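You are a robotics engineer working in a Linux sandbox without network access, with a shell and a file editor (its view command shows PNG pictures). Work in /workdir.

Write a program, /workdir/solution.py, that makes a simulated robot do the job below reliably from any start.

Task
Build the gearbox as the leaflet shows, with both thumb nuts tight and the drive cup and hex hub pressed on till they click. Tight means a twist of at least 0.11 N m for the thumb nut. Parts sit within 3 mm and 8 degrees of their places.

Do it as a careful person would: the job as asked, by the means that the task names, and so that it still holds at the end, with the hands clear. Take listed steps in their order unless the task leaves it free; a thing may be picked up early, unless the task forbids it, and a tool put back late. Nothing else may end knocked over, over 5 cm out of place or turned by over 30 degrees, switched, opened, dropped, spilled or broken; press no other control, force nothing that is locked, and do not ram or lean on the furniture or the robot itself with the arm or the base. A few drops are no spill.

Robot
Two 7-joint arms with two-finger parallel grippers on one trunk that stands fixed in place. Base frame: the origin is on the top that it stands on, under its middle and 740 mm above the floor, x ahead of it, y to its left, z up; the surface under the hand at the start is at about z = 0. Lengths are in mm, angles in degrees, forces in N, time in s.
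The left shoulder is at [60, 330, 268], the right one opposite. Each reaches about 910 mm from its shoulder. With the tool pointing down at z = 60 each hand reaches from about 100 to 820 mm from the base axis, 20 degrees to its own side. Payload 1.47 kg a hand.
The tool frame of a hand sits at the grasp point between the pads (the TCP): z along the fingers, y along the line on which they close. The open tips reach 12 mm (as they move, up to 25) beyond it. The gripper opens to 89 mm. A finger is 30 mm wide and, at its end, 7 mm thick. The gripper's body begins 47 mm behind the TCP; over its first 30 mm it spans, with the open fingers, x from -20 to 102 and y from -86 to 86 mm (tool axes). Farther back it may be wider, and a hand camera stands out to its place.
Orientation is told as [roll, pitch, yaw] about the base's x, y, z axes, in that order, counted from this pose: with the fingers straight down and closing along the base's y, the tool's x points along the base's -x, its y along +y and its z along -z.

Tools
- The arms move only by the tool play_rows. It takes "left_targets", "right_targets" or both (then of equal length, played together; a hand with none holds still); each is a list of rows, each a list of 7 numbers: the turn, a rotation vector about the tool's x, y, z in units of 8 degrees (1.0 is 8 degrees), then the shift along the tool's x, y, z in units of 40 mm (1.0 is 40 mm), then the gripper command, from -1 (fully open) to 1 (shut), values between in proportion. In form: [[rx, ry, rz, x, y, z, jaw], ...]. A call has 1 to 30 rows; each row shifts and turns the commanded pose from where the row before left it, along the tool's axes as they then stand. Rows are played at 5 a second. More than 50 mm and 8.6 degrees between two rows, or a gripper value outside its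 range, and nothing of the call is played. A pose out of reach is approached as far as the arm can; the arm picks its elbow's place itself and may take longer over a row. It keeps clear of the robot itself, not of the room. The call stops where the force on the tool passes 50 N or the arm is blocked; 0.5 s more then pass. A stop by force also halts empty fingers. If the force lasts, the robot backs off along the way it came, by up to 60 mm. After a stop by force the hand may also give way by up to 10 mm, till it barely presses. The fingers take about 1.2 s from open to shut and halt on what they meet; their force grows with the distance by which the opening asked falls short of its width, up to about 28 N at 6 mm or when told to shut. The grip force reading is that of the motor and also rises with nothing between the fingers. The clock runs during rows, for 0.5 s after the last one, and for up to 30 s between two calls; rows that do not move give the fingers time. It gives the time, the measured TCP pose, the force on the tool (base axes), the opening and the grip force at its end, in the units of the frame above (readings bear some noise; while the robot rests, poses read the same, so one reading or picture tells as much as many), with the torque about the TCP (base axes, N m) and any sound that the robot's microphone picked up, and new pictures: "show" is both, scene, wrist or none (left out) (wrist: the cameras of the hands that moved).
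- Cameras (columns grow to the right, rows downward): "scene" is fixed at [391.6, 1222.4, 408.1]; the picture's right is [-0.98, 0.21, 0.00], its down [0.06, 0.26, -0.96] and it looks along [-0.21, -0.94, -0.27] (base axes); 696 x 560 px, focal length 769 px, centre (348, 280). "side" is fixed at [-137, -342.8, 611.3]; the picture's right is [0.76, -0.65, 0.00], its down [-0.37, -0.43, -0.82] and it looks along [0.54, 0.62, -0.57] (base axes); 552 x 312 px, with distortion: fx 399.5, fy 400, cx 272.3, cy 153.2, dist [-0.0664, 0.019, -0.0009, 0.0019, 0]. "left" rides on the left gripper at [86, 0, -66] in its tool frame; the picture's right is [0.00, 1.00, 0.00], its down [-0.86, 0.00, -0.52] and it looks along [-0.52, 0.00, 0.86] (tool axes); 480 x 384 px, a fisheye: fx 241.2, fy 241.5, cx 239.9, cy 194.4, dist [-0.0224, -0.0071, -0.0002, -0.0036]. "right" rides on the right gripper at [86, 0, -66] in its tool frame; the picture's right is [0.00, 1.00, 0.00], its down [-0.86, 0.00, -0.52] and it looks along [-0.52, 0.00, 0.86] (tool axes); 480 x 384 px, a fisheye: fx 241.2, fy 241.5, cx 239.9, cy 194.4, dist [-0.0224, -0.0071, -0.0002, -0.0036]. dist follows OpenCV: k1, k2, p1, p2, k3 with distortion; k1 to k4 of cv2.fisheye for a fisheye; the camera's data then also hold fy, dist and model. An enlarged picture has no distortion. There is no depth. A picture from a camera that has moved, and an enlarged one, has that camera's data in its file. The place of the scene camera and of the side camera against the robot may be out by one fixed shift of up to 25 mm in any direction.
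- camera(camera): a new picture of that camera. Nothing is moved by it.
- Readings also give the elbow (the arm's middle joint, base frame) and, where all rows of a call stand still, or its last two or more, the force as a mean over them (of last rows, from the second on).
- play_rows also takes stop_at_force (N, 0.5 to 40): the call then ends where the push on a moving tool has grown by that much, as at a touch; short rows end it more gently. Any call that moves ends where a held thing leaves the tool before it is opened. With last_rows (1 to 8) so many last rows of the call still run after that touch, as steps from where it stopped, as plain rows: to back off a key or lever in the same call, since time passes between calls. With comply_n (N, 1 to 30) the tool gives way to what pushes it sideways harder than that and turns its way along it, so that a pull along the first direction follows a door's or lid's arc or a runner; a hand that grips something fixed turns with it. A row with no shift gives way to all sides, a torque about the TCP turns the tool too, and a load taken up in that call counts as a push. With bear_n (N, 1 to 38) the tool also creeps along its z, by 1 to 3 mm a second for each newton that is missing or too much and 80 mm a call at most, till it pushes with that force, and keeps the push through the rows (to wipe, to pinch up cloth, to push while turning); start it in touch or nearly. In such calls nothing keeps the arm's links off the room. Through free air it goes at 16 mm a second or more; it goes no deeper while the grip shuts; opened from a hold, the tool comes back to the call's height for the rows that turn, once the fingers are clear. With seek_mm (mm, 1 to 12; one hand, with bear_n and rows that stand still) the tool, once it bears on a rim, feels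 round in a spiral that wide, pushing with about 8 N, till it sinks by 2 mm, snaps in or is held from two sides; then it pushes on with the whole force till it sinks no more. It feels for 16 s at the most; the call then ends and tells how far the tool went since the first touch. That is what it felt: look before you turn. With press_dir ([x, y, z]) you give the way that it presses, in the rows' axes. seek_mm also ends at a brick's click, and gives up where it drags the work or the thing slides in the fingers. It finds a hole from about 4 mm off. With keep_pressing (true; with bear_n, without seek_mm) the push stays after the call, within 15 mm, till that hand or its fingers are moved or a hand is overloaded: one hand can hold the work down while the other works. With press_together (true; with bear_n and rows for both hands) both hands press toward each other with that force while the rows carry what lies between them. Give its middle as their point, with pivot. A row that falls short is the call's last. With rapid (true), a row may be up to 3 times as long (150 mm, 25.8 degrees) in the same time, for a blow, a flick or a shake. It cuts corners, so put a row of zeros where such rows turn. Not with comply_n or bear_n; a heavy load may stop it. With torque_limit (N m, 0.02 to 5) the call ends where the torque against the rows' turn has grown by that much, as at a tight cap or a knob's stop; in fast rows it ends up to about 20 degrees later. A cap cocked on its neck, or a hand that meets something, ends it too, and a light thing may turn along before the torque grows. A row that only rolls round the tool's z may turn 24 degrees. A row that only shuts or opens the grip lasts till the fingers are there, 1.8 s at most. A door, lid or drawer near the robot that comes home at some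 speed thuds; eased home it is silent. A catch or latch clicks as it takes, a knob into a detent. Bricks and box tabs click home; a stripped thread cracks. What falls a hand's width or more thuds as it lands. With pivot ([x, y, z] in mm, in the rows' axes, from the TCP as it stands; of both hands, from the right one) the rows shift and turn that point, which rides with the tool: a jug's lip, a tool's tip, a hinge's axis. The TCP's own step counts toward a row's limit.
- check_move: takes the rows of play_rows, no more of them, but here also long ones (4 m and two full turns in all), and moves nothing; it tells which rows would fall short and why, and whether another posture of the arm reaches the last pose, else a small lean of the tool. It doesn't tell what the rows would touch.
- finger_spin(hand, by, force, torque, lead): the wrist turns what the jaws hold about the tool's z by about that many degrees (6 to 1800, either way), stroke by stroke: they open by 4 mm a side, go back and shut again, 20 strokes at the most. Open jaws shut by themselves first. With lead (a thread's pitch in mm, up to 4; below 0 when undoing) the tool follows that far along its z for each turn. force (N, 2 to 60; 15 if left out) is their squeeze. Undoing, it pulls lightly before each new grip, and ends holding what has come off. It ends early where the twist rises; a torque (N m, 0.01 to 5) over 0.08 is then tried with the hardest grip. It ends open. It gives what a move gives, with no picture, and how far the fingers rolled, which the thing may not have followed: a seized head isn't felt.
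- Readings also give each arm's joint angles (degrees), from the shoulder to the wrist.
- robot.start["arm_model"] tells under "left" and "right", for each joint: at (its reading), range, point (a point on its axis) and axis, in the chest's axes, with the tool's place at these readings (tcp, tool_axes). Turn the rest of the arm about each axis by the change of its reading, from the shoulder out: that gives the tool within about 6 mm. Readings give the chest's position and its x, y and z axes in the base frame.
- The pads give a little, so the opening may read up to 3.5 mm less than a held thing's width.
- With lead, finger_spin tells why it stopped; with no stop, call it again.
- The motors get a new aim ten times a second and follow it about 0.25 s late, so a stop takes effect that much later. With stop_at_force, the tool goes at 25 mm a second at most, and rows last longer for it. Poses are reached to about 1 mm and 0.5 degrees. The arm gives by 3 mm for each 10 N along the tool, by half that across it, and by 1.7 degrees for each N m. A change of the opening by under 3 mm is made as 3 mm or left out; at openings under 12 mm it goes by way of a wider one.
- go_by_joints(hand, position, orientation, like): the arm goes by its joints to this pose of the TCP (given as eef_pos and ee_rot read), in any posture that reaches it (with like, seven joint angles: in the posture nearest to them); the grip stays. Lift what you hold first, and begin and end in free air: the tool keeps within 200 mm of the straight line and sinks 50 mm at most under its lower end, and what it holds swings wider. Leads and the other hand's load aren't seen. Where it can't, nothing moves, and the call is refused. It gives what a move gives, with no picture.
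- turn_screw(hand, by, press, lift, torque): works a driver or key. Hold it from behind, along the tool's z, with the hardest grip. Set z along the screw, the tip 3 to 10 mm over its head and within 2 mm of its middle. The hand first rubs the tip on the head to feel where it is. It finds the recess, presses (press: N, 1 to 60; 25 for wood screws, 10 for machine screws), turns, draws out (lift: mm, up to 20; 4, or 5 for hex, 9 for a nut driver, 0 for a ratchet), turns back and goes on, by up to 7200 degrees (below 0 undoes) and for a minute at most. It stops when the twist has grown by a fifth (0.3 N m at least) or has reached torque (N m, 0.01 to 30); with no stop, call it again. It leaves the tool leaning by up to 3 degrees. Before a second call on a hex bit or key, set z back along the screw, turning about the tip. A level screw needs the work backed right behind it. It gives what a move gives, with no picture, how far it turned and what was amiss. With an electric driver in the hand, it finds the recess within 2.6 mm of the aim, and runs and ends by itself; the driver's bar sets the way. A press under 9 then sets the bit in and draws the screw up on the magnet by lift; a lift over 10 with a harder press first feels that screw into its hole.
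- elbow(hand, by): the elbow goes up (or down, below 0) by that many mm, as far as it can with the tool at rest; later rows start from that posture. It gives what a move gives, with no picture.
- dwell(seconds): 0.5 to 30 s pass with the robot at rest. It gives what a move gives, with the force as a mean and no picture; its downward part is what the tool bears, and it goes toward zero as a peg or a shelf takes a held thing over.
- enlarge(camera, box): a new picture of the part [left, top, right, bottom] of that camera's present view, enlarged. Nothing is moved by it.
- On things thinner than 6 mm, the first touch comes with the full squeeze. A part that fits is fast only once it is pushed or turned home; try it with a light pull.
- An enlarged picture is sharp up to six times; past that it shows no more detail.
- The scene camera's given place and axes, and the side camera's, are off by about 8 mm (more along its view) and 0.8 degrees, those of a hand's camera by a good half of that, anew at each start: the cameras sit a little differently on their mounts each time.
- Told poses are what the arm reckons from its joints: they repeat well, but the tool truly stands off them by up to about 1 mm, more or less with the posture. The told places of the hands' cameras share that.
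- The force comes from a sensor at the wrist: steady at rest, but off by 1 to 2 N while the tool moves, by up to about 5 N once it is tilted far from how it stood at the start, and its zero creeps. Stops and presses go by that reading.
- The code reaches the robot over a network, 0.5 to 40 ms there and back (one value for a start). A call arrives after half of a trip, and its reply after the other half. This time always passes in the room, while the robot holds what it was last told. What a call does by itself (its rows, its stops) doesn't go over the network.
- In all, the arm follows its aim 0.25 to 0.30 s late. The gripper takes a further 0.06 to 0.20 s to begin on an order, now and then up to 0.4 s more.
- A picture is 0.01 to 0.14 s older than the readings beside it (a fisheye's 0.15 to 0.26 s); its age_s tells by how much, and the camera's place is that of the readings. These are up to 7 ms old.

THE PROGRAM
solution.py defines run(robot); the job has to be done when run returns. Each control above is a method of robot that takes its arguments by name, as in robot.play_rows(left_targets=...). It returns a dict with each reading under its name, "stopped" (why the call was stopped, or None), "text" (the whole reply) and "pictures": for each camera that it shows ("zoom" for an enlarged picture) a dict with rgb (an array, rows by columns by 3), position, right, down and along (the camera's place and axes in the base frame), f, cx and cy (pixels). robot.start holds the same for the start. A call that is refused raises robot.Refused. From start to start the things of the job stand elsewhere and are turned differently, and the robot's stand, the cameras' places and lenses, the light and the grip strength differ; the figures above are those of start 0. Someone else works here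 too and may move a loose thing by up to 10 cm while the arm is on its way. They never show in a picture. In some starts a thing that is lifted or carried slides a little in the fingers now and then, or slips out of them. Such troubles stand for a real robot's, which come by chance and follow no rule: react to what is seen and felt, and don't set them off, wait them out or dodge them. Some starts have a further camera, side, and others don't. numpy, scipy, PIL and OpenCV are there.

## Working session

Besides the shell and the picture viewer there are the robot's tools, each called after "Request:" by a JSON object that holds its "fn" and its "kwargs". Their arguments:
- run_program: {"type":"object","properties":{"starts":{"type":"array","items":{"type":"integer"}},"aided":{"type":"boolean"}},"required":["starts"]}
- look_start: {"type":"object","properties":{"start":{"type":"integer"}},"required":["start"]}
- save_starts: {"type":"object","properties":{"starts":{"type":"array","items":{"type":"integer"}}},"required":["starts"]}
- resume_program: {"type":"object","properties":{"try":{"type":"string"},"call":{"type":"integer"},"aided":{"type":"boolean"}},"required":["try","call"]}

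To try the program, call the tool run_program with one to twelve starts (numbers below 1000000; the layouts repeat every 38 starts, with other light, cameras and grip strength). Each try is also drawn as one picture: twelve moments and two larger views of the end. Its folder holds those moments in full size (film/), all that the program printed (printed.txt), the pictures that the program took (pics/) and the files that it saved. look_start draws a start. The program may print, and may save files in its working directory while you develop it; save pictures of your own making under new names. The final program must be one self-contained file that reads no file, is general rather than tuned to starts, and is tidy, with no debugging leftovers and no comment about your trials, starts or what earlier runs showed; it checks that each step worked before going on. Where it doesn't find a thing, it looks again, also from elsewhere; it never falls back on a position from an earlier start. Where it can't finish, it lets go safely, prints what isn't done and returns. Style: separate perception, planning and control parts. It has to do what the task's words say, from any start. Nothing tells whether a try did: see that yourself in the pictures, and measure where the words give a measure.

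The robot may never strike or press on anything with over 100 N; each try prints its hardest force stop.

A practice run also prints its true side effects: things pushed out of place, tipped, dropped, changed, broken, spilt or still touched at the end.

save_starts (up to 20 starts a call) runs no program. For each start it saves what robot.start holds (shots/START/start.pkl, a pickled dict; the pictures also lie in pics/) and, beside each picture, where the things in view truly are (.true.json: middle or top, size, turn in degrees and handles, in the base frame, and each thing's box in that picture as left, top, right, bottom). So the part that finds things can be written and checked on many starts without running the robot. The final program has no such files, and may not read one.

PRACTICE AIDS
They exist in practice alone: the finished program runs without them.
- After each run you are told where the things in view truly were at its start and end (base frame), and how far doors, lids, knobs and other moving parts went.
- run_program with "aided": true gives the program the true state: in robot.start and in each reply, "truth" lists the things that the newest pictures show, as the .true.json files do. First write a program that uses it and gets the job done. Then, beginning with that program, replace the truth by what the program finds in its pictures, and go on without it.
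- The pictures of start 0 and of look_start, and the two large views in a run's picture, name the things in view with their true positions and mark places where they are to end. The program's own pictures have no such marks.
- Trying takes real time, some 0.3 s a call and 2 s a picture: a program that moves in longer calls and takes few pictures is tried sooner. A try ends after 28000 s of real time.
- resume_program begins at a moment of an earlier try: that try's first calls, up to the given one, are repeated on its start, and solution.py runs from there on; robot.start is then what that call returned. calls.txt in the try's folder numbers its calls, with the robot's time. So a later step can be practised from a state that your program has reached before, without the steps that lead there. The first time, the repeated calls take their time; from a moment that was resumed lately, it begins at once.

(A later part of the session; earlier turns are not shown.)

```bash
cd /workdir && ls -la . src tools && wc -l src/*.py && cat src/00_head.py src/10_solids.py src/15_kit.py
```

```text
.:
total 76
drwxr-xr-x 10 agent agent  4096 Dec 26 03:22 .
drwxr-xr-x 22 root  root   4096 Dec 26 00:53 ..
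drwxr-xr-x  3 agent agent  4096 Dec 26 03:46 old
drwxr-xr-x  2 agent agent  4096 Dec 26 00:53 pics
drwxr-xr-x 41 agent agent  4096 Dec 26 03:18 runs
drwxr-xr-x 40 agent agent  4096 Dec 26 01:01 shots
-rw-r--r--  1 agent agent 31333 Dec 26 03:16 solution.py
drwxr-xr-x  2 agent agent  4096 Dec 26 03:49 src
drwxr-xr-x  3 agent agent  4096 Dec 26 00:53 start0
drwxr-xr-x  2 agent agent  4096 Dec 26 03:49 tools
drwxr-xr-x  2 agent agent  4096 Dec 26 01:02 v

src:
total 128
drwxr-xr-x  2 agent agent  4096 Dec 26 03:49 .
drwxr-xr-x 10 agent agent  4096 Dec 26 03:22 ..
-rw-r--r--  1 agent agent  3378 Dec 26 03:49 00_head.py
-rw-r--r--  1 agent agent 11877 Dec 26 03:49 10_solids.py
-rw-r--r--  1 agent agent  7323 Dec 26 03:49 15_kit.py
-rw-r--r--  1 agent agent  6546 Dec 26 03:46 17_body.py
-rw-r--r--  1 agent agent 10591 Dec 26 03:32 20_view.py
-rw-r--r--  1 agent agent  3569 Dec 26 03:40 25_chart.py
-rw-r--r--  1 agent agent  4913 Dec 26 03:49 27_bench.py
-rw-r--r--  1 agent agent 12219 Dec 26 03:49 30_eyes.py
-rw-r--r--  1 agent agent 23377 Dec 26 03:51 40_plan.py
-rw-r--r--  1 agent agent  6619 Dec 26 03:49 50_arm.py
-rw-r--r--  1 agent agent 17667 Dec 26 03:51 60_job.py

tools:
total 76
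drwxr-xr-x  2 agent agent 4096 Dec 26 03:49 .
drwxr-xr-x 10 agent agent 4096 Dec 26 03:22 ..
-rw-r--r--  1 agent agent  125 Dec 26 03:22 b.sh
-rw-r--r--  1 agent agent  896 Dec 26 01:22 d1.pkl
-rw-r--r--  1 agent agent 4231 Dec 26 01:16 dimfit.py
-rw-r--r--  1 agent agent 3957 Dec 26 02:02 exp_main.py
-rw-r--r--  1 agent agent  367 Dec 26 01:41 lay.py
-rw-r--r--  1 agent agent 4448 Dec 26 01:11 lib0.py
-rw-r--r--  1 agent agent 2906 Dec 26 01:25 lib1.py
-rw-r--r--  1 agent agent 5016 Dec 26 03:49 mock.py
-rw-r--r--  1 agent agent  775 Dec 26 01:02 mont.py
-rw-r--r--  1 agent agent 1056 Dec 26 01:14 pm.py
-rw-r--r--  1 agent agent 2807 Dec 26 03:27 t_dim.py
-rw-r--r--  1 agent agent 1872 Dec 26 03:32 t_rec.py
-rw-r--r--  1 agent agent 1437 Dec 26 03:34 t_spot.py
-rw-r--r--  1 agent agent 1357 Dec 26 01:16 vis.py
   121 src/00_head.py
   261 src/10_solids.py
   164 src/15_kit.py
   120 src/17_body.py
   217 src/20_view.py
    67 src/25_chart.py
   105 src/27_bench.py
   232 src/30_eyes.py
   453 src/40_plan.py
   158 src/50_arm.py
   400 src/60_job.py
  2298 total
"""Assembles the gearbox of the leaflet with a two-armed robot.

The file has five parts: geometry, the kit's shapes, perception, planning and control, and
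ends with the job itself. Lengths are in mm, angles in degrees, forces in N.
"""
import itertools
import re
from dataclasses import dataclass, field, replace
from functools import cache, cached_property, partial, reduce

import cv2
import numpy as np
from scipy import ndimage
from scipy.optimize import least_squares
from scipy.spatial.distance import cdist
from scipy.spatial.transform import Rotation

HANDS = ("left", "right")
UP = np.array([0.0, 0.0, 1.0])


class Failed(Exception):
    """A step did not work; the message tells what was seen or felt."""


class Lost(Failed):
    """A part is not where it was: it was moved, or it left the fingers."""

    def __init__(self, message, near):
        super().__init__(message)
        self.near = near


# ======================================================================================
# Geometry: poses are 4 x 4 matrices
# ======================================================================================

def pose(position=(0, 0, 0), rotation=None):
    matrix = np.eye(4)
    matrix[:3, 3] = position
    if rotation is not None:
        matrix[:3, :3] = rotation
    return matrix


def shift(x=0.0, y=0.0, z=0.0):
    return pose((x, y, z))


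def turn(axes, angles):
    return pose(rotation=Rotation.from_euler(axes, angles, degrees=True).as_matrix())


def nudge(six):
    """The pose given by a shift and a rotation vector."""
    return pose(six[:3], Rotation.from_rotvec(six[3:], degrees=True).as_matrix())


def six_of(matrix):
    return np.r_[matrix[:3, 3], Rotation.from_matrix(matrix[:3, :3]).as_rotvec(degrees=True)]


def inverse(matrix):
    rotation = matrix[:3, :3].T
    return pose(-rotation @ matrix[:3, 3], rotation)


def apply(matrix, points):
    return np.asarray(points, float) @ matrix[:3, :3].T + matrix[:3, 3]


def unit(vectors):
    vectors = np.asarray(vectors, float)
    return vectors / np.maximum(np.linalg.norm(vectors, axis=-1, keepdims=True), 1e-12)


def distance(a, b):
    return float(np.linalg.norm(np.subtract(a, b)))


def wrap(angle, period=360.0):
    return (angle + period / 2) % period - period / 2


def heading(vector):
    return float(np.degrees(np.arctan2(vector[1], vector[0])))


def angle_between(a, b):
    return float(np.degrees(np.arccos(np.clip(unit(a) @ unit(b), -1, 1))))


def tilt_of(matrix):
    return angle_between(matrix[:3, 2], UP)


def turn_onto(a, b):
    """The smallest rotation matrix that takes direction a to direction b."""
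    axis = np.cross(a, b)
    if np.linalg.norm(axis) < 1e-9:
        axis = np.cross(a, (0.6, 0.8, 0.0))
    return Rotation.from_rotvec(unit(axis) * angle_between(a, b), degrees=True).as_matrix()


TOOL_DOWN = pose(rotation=np.diag([-1.0, 1.0, -1.0]))


def leaning(yaw, tilt=0.0):
    """The tool turned to this yaw and leaning; with a positive tilt its camera goes lower."""
    return turn("yz", (-tilt, yaw)) @ TOOL_DOWN


def tool_pose(position, orientation):
    """The tool's pose from a position and the roll, pitch and yaw that the robot tells."""
    return pose(position) @ turn("xyz", orientation) @ TOOL_DOWN


def orientation_of(tool):
    return Rotation.from_matrix((tool @ TOOL_DOWN)[:3, :3]).as_euler("xyz", degrees=True)


# ======================================================================================
# The kit: shapes, colours, and the order of assembly
# ======================================================================================

class Column:
    """An upright solid, round or with any outline, with bevels at its foot and its top.

    As a hole, its bevels flare outward. Unless it is drawn, its edges are not looked for.
    """

    def __init__(self, section, foot, top, bevels=(0.0, 0.0), at=(0.0, 0.0), drawn=True):
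        self.foot, self.top, self.bevels, self.drawn = foot, top, bevels, drawn
        self.at = np.array(at, float)
        self.corners = None if np.isscalar(section) else np.array(section, float)
        self.radius = float(section if self.corners is None else np.hypot(*self.corners.T).max())

    @cached_property
    def table(self):
        """The signed distance to the outline on a grid, the grid's half size and its cell."""
        half = np.abs(self.corners).max(axis=0) + 2
        cell = max(0.1, half.max() / 500)
        grid = np.zeros((2 * half[::-1] / cell).astype(int) + 2, np.uint8)
        cv2.fillPoly(grid, [np.round((self.corners + half) / cell * 16).astype(np.int32)], 1, shift=4)
        inside = cv2.distanceTransform(grid, cv2.DIST_L2, 5)
        outside = cv2.distanceTransform(1 - grid, cv2.DIST_L2, 5)
        return (inside - outside - grid) * cell, half, cell

    def inset(self, points):
        """How far these points lie inside the section."""
        x, y = points[..., 0] - self.at[0], points[..., 1] - self.at[1]
        if self.corners is None:
            return self.radius - np.sqrt(x * x + y * y)
        table, half, cell = self.table
        near_x, near_y = np.clip(x, -half[0], half[0]), np.clip(y, -half[1], half[1])
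        inset = table[((near_y + half[1]) / cell + 0.5).astype(int),
                      ((near_x + half[0]) / cell + 0.5).astype(int)]
        beyond = np.sqrt((x - near_x) ** 2 + (y - near_y) ** 2)
        return np.sign(inset) * np.sqrt(inset ** 2 + beyond ** 2 - 1.7 * inset * beyond)

    def depth(self, points, hole=False):
        """How far these points lie inside the column."""
        inset = self.inset(points)
        ends = []
        for bevel, within in zip(self.bevels, (points[..., 2] - self.foot, self.top - points[..., 2])):
            if hole and bevel:
                inset = np.maximum(inset, (inset + bevel - within) * 0.7)
                within = within + 1.0
            elif bevel:
                within = np.minimum(within, (inset + within - bevel) * 0.7)
            ends.append(within)
        return np.minimum(inset, np.minimum(*ends))

    def gap(self, points):
        """How far these points lie from the column; negative inside."""
        beside = -self.inset(points)
        beyond = np.maximum(self.foot - points[..., 2], points[..., 2] - self.top)
        return (np.sqrt(np.maximum(beside, 0) ** 2 + np.maximum(beyond, 0) ** 2)
                + np.minimum(np.maximum(beside, beyond), 0))

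    def rim(self, height, inward=0.0, spacing=0.8):
        """Points round the section at this height, with their tangents."""
        if self.corners is None:
            outward = polygon(max(24, int(2 * np.pi * self.radius / spacing)), 1.0)
            xy = outward * self.radius
        else:
            sides = np.roll(self.corners, -1, axis=0) - self.corners
            counts = np.maximum(1, np.linalg.norm(sides, axis=1) / (1.5 * spacing)).astype(int)
            side = np.repeat(np.arange(len(sides)), counts)
            share = np.concatenate([(np.arange(n) + 0.5) / n for n in counts])
            xy = self.corners[side] + sides[side] * share[:, None]
            outward = unit(sides[side, ::-1] * (1, -1))
        xy = xy + self.at - inward * outward
        return np.c_[xy, np.full(len(xy), height), -outward[:, 1], outward[:, 0], 0 * xy[:, 0]]

    def edges(self, hole=False):
        rims = []
        for end, bevel, way in zip((self.foot, self.top), self.bevels, (1, -1)):
            rims.append(self.rim(end, -bevel if hole else bevel))
            if bevel >= 0.7:
                rims.append(self.rim(end + way * bevel))
        return np.vstack(rims)

    def contours(self, eye):
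        """Points on the two lines along which the wall turns away from the eye."""
        toward = eye[:2] - self.at
        away = np.hypot(*toward)
        if away < 1.05 * self.radius or not self.drawn:
            return np.empty((0, 6))
        if self.corners is None:
            angles = np.arctan2(toward[1], toward[0]) + np.arccos(self.radius / away) * np.array([-1, 1])
            sides = self.radius * np.c_[np.cos(angles), np.sin(angles)]
        else:
            bearing = self.corners @ (toward[1], -toward[0]) / ((toward - self.corners) @ toward)
            sides = self.corners[[bearing.argmin(), bearing.argmax()]]
        spacing = 0.7 / max(away / distance(eye, np.r_[self.at, self.top]), 0.3)
        return np.vstack([upright_line(self.at + side, self.foot + self.bevels[0] + 0.4,
                                       self.top - self.bevels[1], spacing) for side in sides])


class Shape:
    """A part as columns less holes, in its own frame, with z up as it is built in."""

    def __init__(self, solids, holes=(), marks=()):
        self.solids, self.holes, self.marks = solids, holes, marks
        self.hull = np.vstack([solid.rim(z, spacing=3.0)[:, :3] for solid in solids
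                               for z in (solid.foot, solid.top)])
        self.middle = (self.hull.min(axis=0) + self.hull.max(axis=0)) / 2
        self.size = float(np.linalg.norm(self.hull - self.middle, axis=1).max())

    @cached_property
    def edges(self):
        edges = np.vstack([solid.edges() for solid in self.solids if solid.drawn]
                          + [hole.edges(hole=True) for hole in self.holes] + list(self.marks))
        return edges[np.abs(self.depth(edges[:, :3])) < 0.4]

    def depth(self, points):
        """How far these points lie inside the part; negative outside."""
        depth = reduce(np.maximum, [solid.depth(points) for solid in self.solids])
        return reduce(np.minimum, [-hole.depth(points, hole=True) for hole in self.holes], depth)

    def gap(self, points):
        """How far these points lie from the part, its holes taken as filled."""
        return reduce(np.minimum, [solid.gap(points) for solid in self.solids])

    def hides(self, points, eye, margin=-0.08):
        """Which of these points the part hides from the eye."""
        way = unit(eye - points)
        closest = np.sum((self.middle - points) * way, axis=1)
        passes = np.linalg.norm(points + way * np.maximum(closest, 0)[:, None] - self.middle,
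                                axis=1) < self.size + 1
        hidden = np.zeros(len(points), bool)
        steps = np.r_[0.35, 0.7, 1.2, 2, 3, np.arange(4.5, 2 * self.size, max(2, self.size / 25))]
        first = np.maximum(closest[passes] - self.size, 0)
        samples = points[passes, None] + way[passes, None] * (first[:, None] + steps)[..., None]
        hidden[passes] = (self.depth(samples) > -margin).any(axis=1)
        return hidden

    def seen_edges(self, eye, every=1):
        """The edge points, with tangents, that show from the eye."""
        edges = np.vstack([self.edges] + [solid.contours(eye) for solid in self.solids])[::every]
        return edges[~self.hides(edges[:, :3], eye)]


class Stack(Shape):
    """Upright parts built together. A member is a shape, its offset, and whether it is drawn."""

    def __init__(self, members):
        self.members = members
        super().__init__([Column(solid.radius if solid.corners is None else solid.corners,
                                 solid.foot + at[2], solid.top + at[2], at=solid.at + at[:2])
                          for shape, at, _ in members for solid in shape.solids])

    def hides(self, points, eye, margin=-0.08):
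        return np.any([shape.hides(points - at, eye - at, margin) for shape, at, _ in self.members],
                      axis=0)

    def seen_edges(self, eye, every=1):
        seen = []
        for member in (member for member in self.members if member[2]):
            edges = member[0].seen_edges(eye - member[1], every) + np.r_[member[1], 0, 0, 0]
            for shape, at, _ in (other for other in self.members if other is not member):
                edges = edges[~shape.hides(edges[:, :3] - at, eye - at)]
            seen.append(edges)
        return np.vstack(seen)


class Block:
    """A box along the axes, between two corners."""

    def __init__(self, low, high):
        self.middle, self.half = np.add(low, high) / 2, np.subtract(high, low) / 2
        self.size = float(np.linalg.norm(self.half))

    def gap(self, points):
        beyond = np.abs(points - self.middle) - self.half
        return np.linalg.norm(np.maximum(beyond, 0), axis=-1) + np.minimum(beyond.max(axis=-1), 0)


class Balls:
    """Balls, each with the margin that it is to keep; centres may hold many placings of them."""

    def __init__(self, centres, radii, margins):
        self.centres, self.radii, self.margins = centres, radii, margins

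    def __add__(self, other):
        return Balls(np.concatenate([self.centres, other.centres], axis=-2),
                     np.r_[self.radii, other.radii], np.r_[self.margins, other.margins])

    def at(self, poses):
        placed = self.centres @ np.swapaxes(poses[..., :3, :3], -1, -2) + poses[..., None, :3, 3]
        return Balls(placed, self.radii, self.margins)

    @cached_property
    def middle(self):
        return self.centres.reshape(-1, 3).mean(axis=0)

    @cached_property
    def size(self):
        return float((np.linalg.norm(self.centres - self.middle, axis=-1) + self.radii).max())

    def gap(self, points):
        return (cdist(points, self.centres.reshape(-1, 3)) - self.radii).min(axis=1)


@dataclass(eq=False)
class Obstacle:
    """A shape at a pose, which may truly stand off by its slack."""
    shape: object
    pose: np.ndarray = field(default_factory=pose)
    slack: float = 0.0

    def gap(self, points, exact_within):
        """How far these points lie from it; farther than exact_within, at least how far."""
        local = apply(inverse(self.pose), points)
        gap = np.linalg.norm(local - self.shape.middle, axis=-1) - self.shape.size
        near = gap < exact_within + self.slack
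        if near.any():
            gap[near] = self.shape.gap(local[near])
        return gap - self.slack


def ring(radius, height):
    return Column(radius, height, height).rim(height)


def upright_line(xy, foot, top, spacing=0.7):
    heights = np.arange(foot, top, spacing)
    line = np.tile([*xy, 0, 0, 0, 1.0], (len(heights), 1))
    line[:, 2] = heights
    return line


def polygon(sides, radius):
    angles = np.arange(sides) * 2 * np.pi / sides
    return np.c_[radius * np.cos(angles), radius * np.sin(angles)]


def box(x, y):
    return np.array([(-x, -y), (x, -y), (x, y), (-x, y)], float)


def hull_of(circles):
    """The outline drawn tight round circles (x, y, radius)."""
    points = np.vstack([polygon(48, radius) + (x, y) for x, y, radius in circles])
    return cv2.convexHull(points.astype(np.float32))[:, 0]


def rounded_box(x, y, radius):
    return hull_of([(*corner, radius) for corner in box(x - radius, y - radius)])


def toothed(teeth, module=1.25):
    """A gear's outline, with one tooth on the x axis."""
    pitch = teeth * module / 2
    flank = [(pitch - 1.25 * module, 0.9), (pitch, 0.72), (pitch + 0.95 * module, 0.3)]
    tooth = [(r, -w) for r, w in flank] + [(r, w) for r, w in flank[::-1]]
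    polar = np.array([(r, 2 * np.pi * k / teeth + w * module / r)
                      for k in range(teeth) for r, w in tooth])
    return polar[:, :1] * np.c_[np.cos(polar[:, 1]), np.sin(polar[:, 1])]


@dataclass(frozen=True)
class Colour:
    """Ranges of hue (degrees), saturation, and brightness against the bench around."""
    hue: tuple
    saturation: tuple
    brightness: tuple


@dataclass(frozen=True)
class Section:
    """A stretch of a part that can be gripped, and the heights at which the pads may end."""
    foot: float
    top: float
    width: float
    heights: tuple
    cost: float = 0.0
    x: float = 0.0


@dataclass(frozen=True, eq=False)
class Kind:
    """A kind of part.

    plain is its shape without fine detail. It looks the same after a turn by period, and if it
    is round, its turn does not matter. rests are the tilts at which it can lie on a flat top.
    """
    name: str
    colour: Colour
    shape: Shape
    plain: Shape
    period: float = 0.0
    round: bool = True
    rests: tuple = (0,)
    sections: tuple = ()
    count: int = 1

    @cached_property
    def heart(self):
        """The middle of its wide pieces, where its colour shows most."""
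        solids = self.plain.solids
        return np.average([(*solid.at, (solid.foot + solid.top) / 2) for solid in solids], axis=0,
                          weights=[solid.radius ** 4 * (solid.top - solid.foot) for solid in solids])

    def resting(self, tilt, yaw, heart):
        """Its pose at this tilt and yaw, on the level and with its heart above this point."""
        turned = turn("yz", (tilt, yaw))
        lowest = apply(turned, self.shape.hull)[:, 2].min()
        return pose(np.subtract(heart, np.r_[apply(turned, self.heart)[:2], lowest])) @ turned


def gear(name, colour, length, wheels, rests, sections):
    core = [Column(4, 0, length, (1, 1)), Column(6, 6.5, 27.1)]
    shape = Shape(core + [Column(toothed(teeth), foot, top) for teeth, foot, top in wheels])
    plain = Shape(core + [Column(0.625 * teeth + 0.7, foot, top) for teeth, foot, top in wheels])
    return Kind(name, colour, shape, plain, 360 / wheels[0][0], rests=rests, sections=sections)


def simple(name, colour, shape, **more):
    return Kind(name, colour, shape, shape, **more)


IN, MIDDLE, OUT = AXES = (-31.25, 0.0, 31.25)
STUDS = (-60.0, 66.1)
PEGS = [(x, y) for x in (-42, 0, 42) for y in (-21, 21)]
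LOBES = [(-50.95, 18.1), (0.1, 28.15), (31.3, 29.15), (58.4, 17.0)]
OUTLINE = hull_of([(x, 0, radius) for x, radius in LOBES])
ORANGE = Colour((6, 28), (0.55, 1), (1.2, 9))

BASE = simple(
    "base", Colour((165, 225), (0.05, 0.3), (1.35, 9)),
    Shape([Column(OUTLINE, 0, 10, (0, 0.5))]
          + [Column(2.45, 10, 53.9, (0, 0.95), (x, 0)) for x in STUDS],
          [Column(11.16, 5, 10, (0, 0.8), (x, 0)) for x in AXES]),
    round=False, sections=(Section(0, 10, 57.5, (6.5,), x=15),))
COVER = simple(
    "cover", Colour((185, 225), (0.6, 1), (0.8, 9)),
    Shape([Column(OUTLINE, 0, 33, (0, 0.5))],
          [Column(11.2, 27.6, 33, (0, 0.8), (x, 0)) for x in AXES]
          + [Column(5.1, 25.2, 27.7, at=(x, 0)) for x in AXES]
          + [Column(2.8, 25.2, 33, (0, 0.85), (x, 0)) for x in STUDS]
          + [Column(hull_of([(x, 0, radius - 3) for x, radius in LOBES]), -0.01, 25.21)]),
    round=False, sections=(Section(0, 33, 57.5, (20,), x=15),))
BEARING = simple(
    "bearing", Colour((-25, 35), (0.1, 0.55), (1.2, 9)),
    Shape([Column(11, 0, 7, (0.5, 0.5))], [Column(4, 0, 7, (0.7, 0.7))],
          [ring(radius, z) for radius in (6.25, 9.35) for z in (0, 7)]),
    rests=(0, 90), sections=(Section(0, 7, 22, (7,)),), count=6)
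INPUT = gear("input gear", Colour((42, 70), (0.45, 1), (0.8, 9)), 55, [(16, 8.4, 16.4)],
             (0, 101), (Section(28, 55, 8, (44, 36)), Section(17, 27, 12, (22.5,), 0.5)))
CLUSTER = gear("cluster gear", Colour((0, 360), (0, 0.17), (1.4, 9)), 42,
               [(34, 8.4, 16.4), (14, 16.4, 25.4)], (0, 26, 127),
               (Section(28, 42, 8, (34, 38)), Section(8.4, 16.4, 43, (12.4,), 2.0)))
OUTPUT = gear("output gear", Colour((115, 162), (0.45, 1), (0.8, 9)), 55, [(36, 17.4, 25.4)],
              (0, 40, 125), (Section(28, 55, 8, (44, 36)), Section(17.4, 25.4, 45.5, (21.4,), 2.0)))
NUT = simple(
    "thumb nut", Colour((35, 65), (0.35, 0.9), (1.1, 9)),
    Shape([Column(5.3, 0, 4), Column(8.65, 4, 13, (0.2, 0.45))], [Column(2.8, 0, 13, (0.5, 0.5))]),
    rests=(0, 180, 90), sections=(Section(4, 13, 17.7, (9,)),), count=2)
CUP_GROOVES = [ring(7.9, z) for z in (16.4, 19.7)]
CUP = Kind(
    "drive cup", Colour((-28, 2), (0.55, 1), (0.5, 9)),
    Shape([Column(7.9, 0, 26, (0.3, 0.3))],
          [Column(4.14, 0, 12, (0.9, 0)), Column(box(9, 2.15), 19.9, 26.01)],
          CUP_GROOVES + [upright_line(corner, 20, 26) for corner in box(7.6, 2.15)]),
    Shape([Column(7.9, 0, 26, (0.3, 0.3))], [Column(4.14, 0, 12, (0.9, 0))], CUP_GROOVES),
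    180, rests=(0, 90, 180), sections=(Section(0, 26, 15.8, (19, 13, 8)),))
HUB = simple(
    "hex hub", Colour((0, 360), (0, 1), (0, 0.6)),
    Shape([Column(7.9, 0, 16, (0.3, 0)), Column(polygon(6, 9.75)[::-1, ::-1], 16, 24, (0.5, 0.5))],
          [Column(4.14, 0, 12, (0.9, 0))]),
    period=60, rests=(0, 88, 180),
    sections=(Section(16, 24, 19.3, (19,)), Section(0, 16, 15.8, (8,), 1.0)))
BEARING_RACK = simple(
    "bearing rack", ORANGE,
    Shape([Column(rounded_box(61, 40, 7.5), 0, 8, (0, 0.5))]
          + [Column(6, 8, 13, at=peg, drawn=False) for peg in PEGS]),
    period=180, round=False)
GEAR_RACK = simple("gear rack", ORANGE, Shape([Column(rounded_box(82, 25, 7.5), 0, 11, (0, 0.5))]),
                   period=180, round=False)
KINDS = (COVER, BASE, BEARING_RACK, GEAR_RACK, OUTPUT, CLUSTER, INPUT, CUP, NUT, HUB, BEARING)


@dataclass(frozen=True)
class Seat:
    """A part's place on the base, with the heights of its foot on the way in.

    The part may first touch at meet. The hand lowers it toward lowest, till it pushes with
    force, and may let go once it is under enough. Left alone, it then stays at home.
    """
    name: str
    kind: Kind
    x: float
    meet: float
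    enough: float
    lowest: float
    home: float
    force: float = 4.0

    @property
    def highest(self):
        """The height above which a part has not gone in: nuts and caps are still to be driven down."""
        return self.enough + 1 if self.kind in (NUT, CUP, HUB) else self.home + 2.2

    def pose(self, height=None):
        return shift(self.x, 0, self.home if height is None else height)


AXIS_NAMES = dict(zip(AXES, ("IN", "middle", "OUT")))
LOWER_BEARINGS = [Seat(f"{AXIS_NAMES[x]} bearing in the base", BEARING, x, 10, 8.8, 5.5, 5) for x in AXES]
GEARS = [Seat(kind.name, kind, x, 12, 8, 5, 5.5) for kind, x in zip((INPUT, CLUSTER, OUTPUT), AXES)]
LID = Seat("cover", COVER, 0, 35.5, 13, 9.5, 10, 6.0)
NUTS = [Seat(f"{end} thumb nut", NUT, x, 54, 51.5, 47, 47.6, 3.0) for end, x in zip(("IN", "OUT"), STUDS)]
UPPER_BEARINGS = [Seat(f"{AXIS_NAMES[x]} bearing in the cover", BEARING, x, 47.5 if x == MIDDLE else 60.5,
                       41.8, 38.5, 37.6) for x in AXES]
CAPS = [Seat(kind.name, kind, x, 60.5, 56, 50, 47, 6.0) for kind, x in ((CUP, IN), (HUB, OUT))]
SEATS = LOWER_BEARINGS + GEARS + [LID] + NUTS + UPPER_BEARINGS + CAPS
NUT_SEATED, NUT_PITCH, NUT_TWIST = 43.0, 0.8, 0.11
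CAP_PRESSED = 44.6

LEAFLET_WIDTH = 420.0
LEAFLET = Shape([Column([(0, 0), (196, 0), (196, 150), (140, 268), (132, 268)],
                        -LEAFLET_WIDTH / 2, LEAFLET_WIDTH / 2)])
```

```bash
cd /workdir && cat src/17_body.py src/27_bench.py
```

```text
# ======================================================================================
# The robot's body
# ======================================================================================

OPEN = 88.8
PAD_HALF_WIDTH, PAD_LENGTH = 15.0, 36.0
FINGER = Shape([Column(box(16, 3.5), 0, 42, at=(0, 3.5)), Column(box(8, 3.5), 8.5, 50, at=(0, 10))])
TRUNK = [Obstacle(Shape([Column(55, 0, 85)]), slack=3), Obstacle(Block((-105, -35, 80), (62, 35, 120)), slack=3),
         Obstacle(Block((-200, -35, 120), (25, 35, 700)), slack=3)]
ARM_STAND = Shape([Column(63, 0, 25), Column(52, 25, 160), Column(66, 160, 330)])


def tip_reach(width):
    """How far the fingertips stand beyond the TCP at this opening."""
    return np.sqrt(55.0 ** 2 - (width / 2 - 8.9) ** 2) - 30.04


def fingers(tool, width):
    """Both fingers, each as a shape with its pose."""
    finger = shift(0, -width / 2, tip_reach(width)) @ turn("x", 180)
    return [(FINGER, tool @ turn("z", side) @ finger) for side in (0, 180)]


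@cache
def hand_balls(opening, closing_to=None):
    """Balls that fill the hand, in the tool's frame, with the tips as far out as they will come."""
    tip, pad = tip_reach(opening if closing_to is None else closing_to), opening / 2
    finger = ([(x, pad + y, tip - 1, 1, 1) for x in (-14, 14) for y in (1, 6)]
              + [(x, pad + 3.5, tip - z, 3.5, 1) for x in (-11.5, -4, 4, 11.5) for z in (3.5, 11, 22, 36)]
              + [(x, pad + 9.5, tip - z, 4, 1) for x in (-4, 4) for z in (12.5, 22, 32)]
              + [(0, pad + 12, tip - 52, 17, 2), (0, 37 + 0.33 * opening, -45, 20, 4),
                 (0, 22, -72, 30, 4), (0, 16, -105, 38, 5), (0, 16, -135, 38, 5)])
    camera = [(92, 0, -68, 22, 5), (70, 0, -95, 10, 5), (50, 0, -120, 10, 5)]
    wrist = [(-46, 0, -95, 24, 5), (0, 0, -170, 45, 8), (0, 0, -210, 45, 8), (0, 0, -247, 45, 8)]
    rows = np.vstack([finger, np.multiply(finger, (1, -1, 1, 1, 1)), camera, wrist])
    return Balls(rows[:, :3], rows[:, 3], rows[:, 4])


class Kinematics:
    """Forward and inverse kinematics of one arm, for many postures at once."""

    def __init__(self, model, chest):
        self.zero = np.array(model["at"], float)
        self.low, self.high = np.array(model["range"], float).T
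        self.points = np.array(model["point"], float) + chest
        self.axes = unit(model["axis"])
        tool_axes = Rotation.from_matrix(np.array(model["tool_axes"]).T).as_matrix()
        self.tool = pose(np.array(model["tcp"]) + chest, tool_axes)
        self.shoulder = self.points[0]
        self.sense = np.sign(self.axes[0, 2])
        self.skew = np.array([np.cross(np.eye(3), axis) for axis in self.axes])
        self.stand = Obstacle(ARM_STAND, shift(*self.shoulder[:2]), 2.0)

    def forward(self, joints):
        """Gives the tool's poses, and each joint's point and axis."""
        change = np.radians(np.atleast_2d(joints) - self.zero)
        count = len(change)
        rotation, offset = np.tile(np.eye(3), (count, 1, 1)), np.zeros((count, 3))
        points, axes = np.empty((count, 7, 3)), np.empty((count, 7, 3))
        for i, skew in enumerate(self.skew):
            points[:, i] = rotation @ self.points[i] + offset
            axes[:, i] = rotation @ self.axes[i]
            angle = change[:, i, None, None]
            rotation = rotation @ (np.eye(3) + np.sin(angle) * skew + (1 - np.cos(angle)) * (skew @ skew))
            offset = points[:, i] - rotation @ self.points[i]
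        motion = np.tile(np.eye(4), (count, 1, 1))
        motion[:, :3, :3], motion[:, :3, 3] = rotation, offset
        return motion @ self.tool, points, axes

    def solve(self, tools, seeds=None):
        """Joint angles for these tool poses, and which of them are well within the arm's range."""
        joints = self.elbow_up(tools) if seeds is None else np.array(seeds, float)
        free, lever = [0, 1, 3, 4, 5, 6], 200.0
        miss = np.full(len(joints), np.inf)
        busy = np.arange(len(joints))
        for _ in range(20):
            if not len(busy):
                break
            now, points, axes = self.forward(joints[busy])
            twist = Rotation.from_matrix(tools[busy, :3, :3] @ now[:, :3, :3].transpose(0, 2, 1)).as_rotvec()
            error = np.c_[tools[busy, :3, 3] - now[:, :3, 3], lever * twist]
            miss[busy] = np.linalg.norm(error, axis=1)
            jacobian = np.concatenate([np.cross(axes, now[:, None, :3, 3] - points), lever * axes], axis=2)[:, free]
            normal = jacobian @ jacobian.transpose(0, 2, 1) + 25.0 * np.eye(6)
            step = np.degrees(np.linalg.solve(normal, jacobian @ error[..., None])[..., 0])
            joints[busy[:, None], free] += step / np.maximum(1, np.abs(step).max(axis=1, keepdims=True) / 35)
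            busy = busy[miss[busy] > 0.2]
        joints[:, [0, 4, 6]] = wrap(joints[:, [0, 4, 6]])
        stretch = np.linalg.norm(self.forward(joints)[1][:, 5] - self.shoulder, axis=1)
        return joints, (miss < 1.0) & (self.slack(joints) > 12) & (stretch < 635)

    def elbow_up(self, tools):
        """Postures from which to solve for these tool poses."""
        wrist = tools[:, :3, 3] - 247 * tools[:, :3, 2] - self.shoulder
        bearing = np.degrees(np.arctan2(wrist[:, 1], wrist[:, 0]))
        yaw = np.degrees(np.arctan2(-tools[:, 0, 1], tools[:, 1, 1]))
        joints = np.tile([0.0, 10.0, 0.0, 115.0, 0.0, 55.0, 0.0], (len(tools), 1))
        joints[:, 0] = self.sense * bearing
        joints[:, 6] = wrap(self.sense * (bearing - yaw) - 180)
        return joints

    def slack(self, joints):
        """How far the joint that is nearest to its end stands from it."""
        return np.minimum(joints - self.low, self.high - joints).min(axis=-1)

    def links(self, joints):
        """Balls that fill the upper arm, and balls that fill the forearm with the elbow."""
        _, points, axes = self.forward(joints)
        upper = [points[:, 0] + back * self.sense * axes[:, 2] for back in (0, 100, 200)]
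        fore = [points[:, 5] - back * self.sense * axes[:, 4] for back in (0, 70, 140, 210, 280)]
        return (Balls(np.stack(upper, axis=1), np.array([100.0, 70, 65]), np.full(3, 10.0)),
                Balls(np.stack(fore + [points[:, 3]], axis=1), np.array([60.0, 50, 50, 50, 55, 80]),
                      np.full(6, 10.0)))

    def body(self, joints, tool, width):
        """The whole arm with its hand, as an obstacle."""
        upper, fore = self.links(joints)
        return Obstacle(upper + fore + hand_balls(round(width)).at(tool[None]))


@dataclass(eq=False)
class Thing:
    """A loose thing on the bench."""
    kind: Kind
    pose: np.ndarray


class Bench:
    """What is known of the bench: the loose things, the leaflets, and what is built on the base."""

    def __init__(self):
        self.things, self.leaflets = [], []
        self.built = {}
        self.assembly = BASE
        self.span = None

    @property
    def base(self):
        return next(iter(self.all(BASE)), None)

    def all(self, kind):
        return [thing for thing in self.things if thing.kind is kind]

    def model(self, kind):
        """The kind as it now looks: the base bears what is built on it."""
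        return self.assembly if kind is BASE else kind

    def heart(self, thing):
        return apply(thing.pose, self.model(thing.kind).heart)

    def missing(self, kind):
        return kind.count - len(self.all(kind)) - sum(seat.kind is kind for seat in self.built)

    def build(self, seat, height):
        """Notes the height of the foot of the part in this seat, or with None that it is empty."""
        self.built = {other: z for other, z in {**self.built, seat: height}.items() if z is not None}
        stack = self.stack()
        self.assembly = replace(BASE, shape=stack, plain=stack, colour=(COVER if LID in self.built else BASE).colour)

    def adopt(self, seat):
        """Notes a loose part as built in if it already stands in this seat, and tells whether one does."""
        for thing in self.all(seat.kind):
            found = inverse(self.base.pose @ seat.pose(0)) @ thing.pose
            if np.hypot(*found[:2, 3]) < 2 and seat.home - 2 < found[2, 3] < seat.highest and tilt_of(found) < 6:
                self.things.remove(thing)
                self.build(seat, seat.home)
                return True
        return False

    def stack(self, without=None):
        """The shape of the base with the parts on it; those that can lean or turn are not drawn."""
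        left_out = [without] + LOWER_BEARINGS * (LID in self.built)
        return Stack([(BASE.shape, np.zeros(3), True)]
                     + [(seat.kind.plain, seat.pose(z)[:3, 3], seat.kind in (BEARING, COVER))
                        for seat, z in self.built.items() if seat not in left_out])

    def note_span(self):
        """Notes the stretch of the bench that the kit takes up."""
        ys = [self.heart(thing)[1] for thing in self.things] + list(self.span or ())
        self.span = (min(ys), max(ys))

    def supports(self, kind, eye, point):
        """The heights on which a part that is seen along this line may rest."""
        heights, floor = {0.0}, 0.0
        for thing in self.things:
            if not thing.kind.round and tilt_of(thing.pose) < 5:
                for solid in self.model(thing.kind).plain.solids:
                    inset = solid.inset(apply(inverse(thing.pose), on_ray(eye, point, solid.top + 5)))
                    if solid.radius > 5.5 and inset > -6:
                        heights.add(solid.top)
                        floor = max(floor, solid.top * (inset > 10))
        heights = {height for height in heights if height >= floor}
        for seat in SEATS if self.base else ():
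            place = (self.base.pose @ seat.pose())[:3, 3]
            if seat.kind is kind and distance(on_ray(eye, point, seat.home + kind.heart[2]), place) < 12 + kind.heart[2]:
                heights.add(seat.home)
        return sorted(heights, reverse=True)

    def is_known(self, kind, where):
        """Whether a part of this kind is already noted at this pose."""
        poses = [thing.pose for thing in self.all(kind)]
        if self.base:
            poses += [self.base.pose @ seat.pose(z) for seat, z in self.built.items() if seat.kind is kind]
        return any(distance(apply(other, kind.heart), apply(where, kind.heart)) < kind.shape.size for other in poses)

    def loose(self, without=None):
        return [Obstacle(self.model(thing.kind).plain, thing.pose, 0.0 if thing.kind is BASE else 1.0)
                for thing in self.things if thing is not without]

    def furniture(self):
        return [Obstacle(LEAFLET, leaflet, 6.0) for leaflet in self.leaflets] + TRUNK

    def unknown(self):
        """The room that the hands keep out of, since no picture has shown it to be empty."""
        far = 1500.0
        low, high = self.span or ((self.heart(self.base)[1] + way * 60 for way in (-1, 1)) if self.base else (0, 0))
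        blocks = [((-far, high + 110, 0), (far, far, 145)), ((-far, -far, 0), (far, low - 160, 145)),
                  ((-far, -far, 0), (far, min(-440, low - 400), far)), ((735, -far, 0), (far, far, far))]
        if not self.span:
            blocks.append(((-far, -far, 0), (far, far, 70 if self.base else 145)))
        if not self.leaflets:
            blocks.append(((425, -far, 0), (far, far, 280)))
        return [Obstacle(Block(*corners)) for corners in blocks]
```

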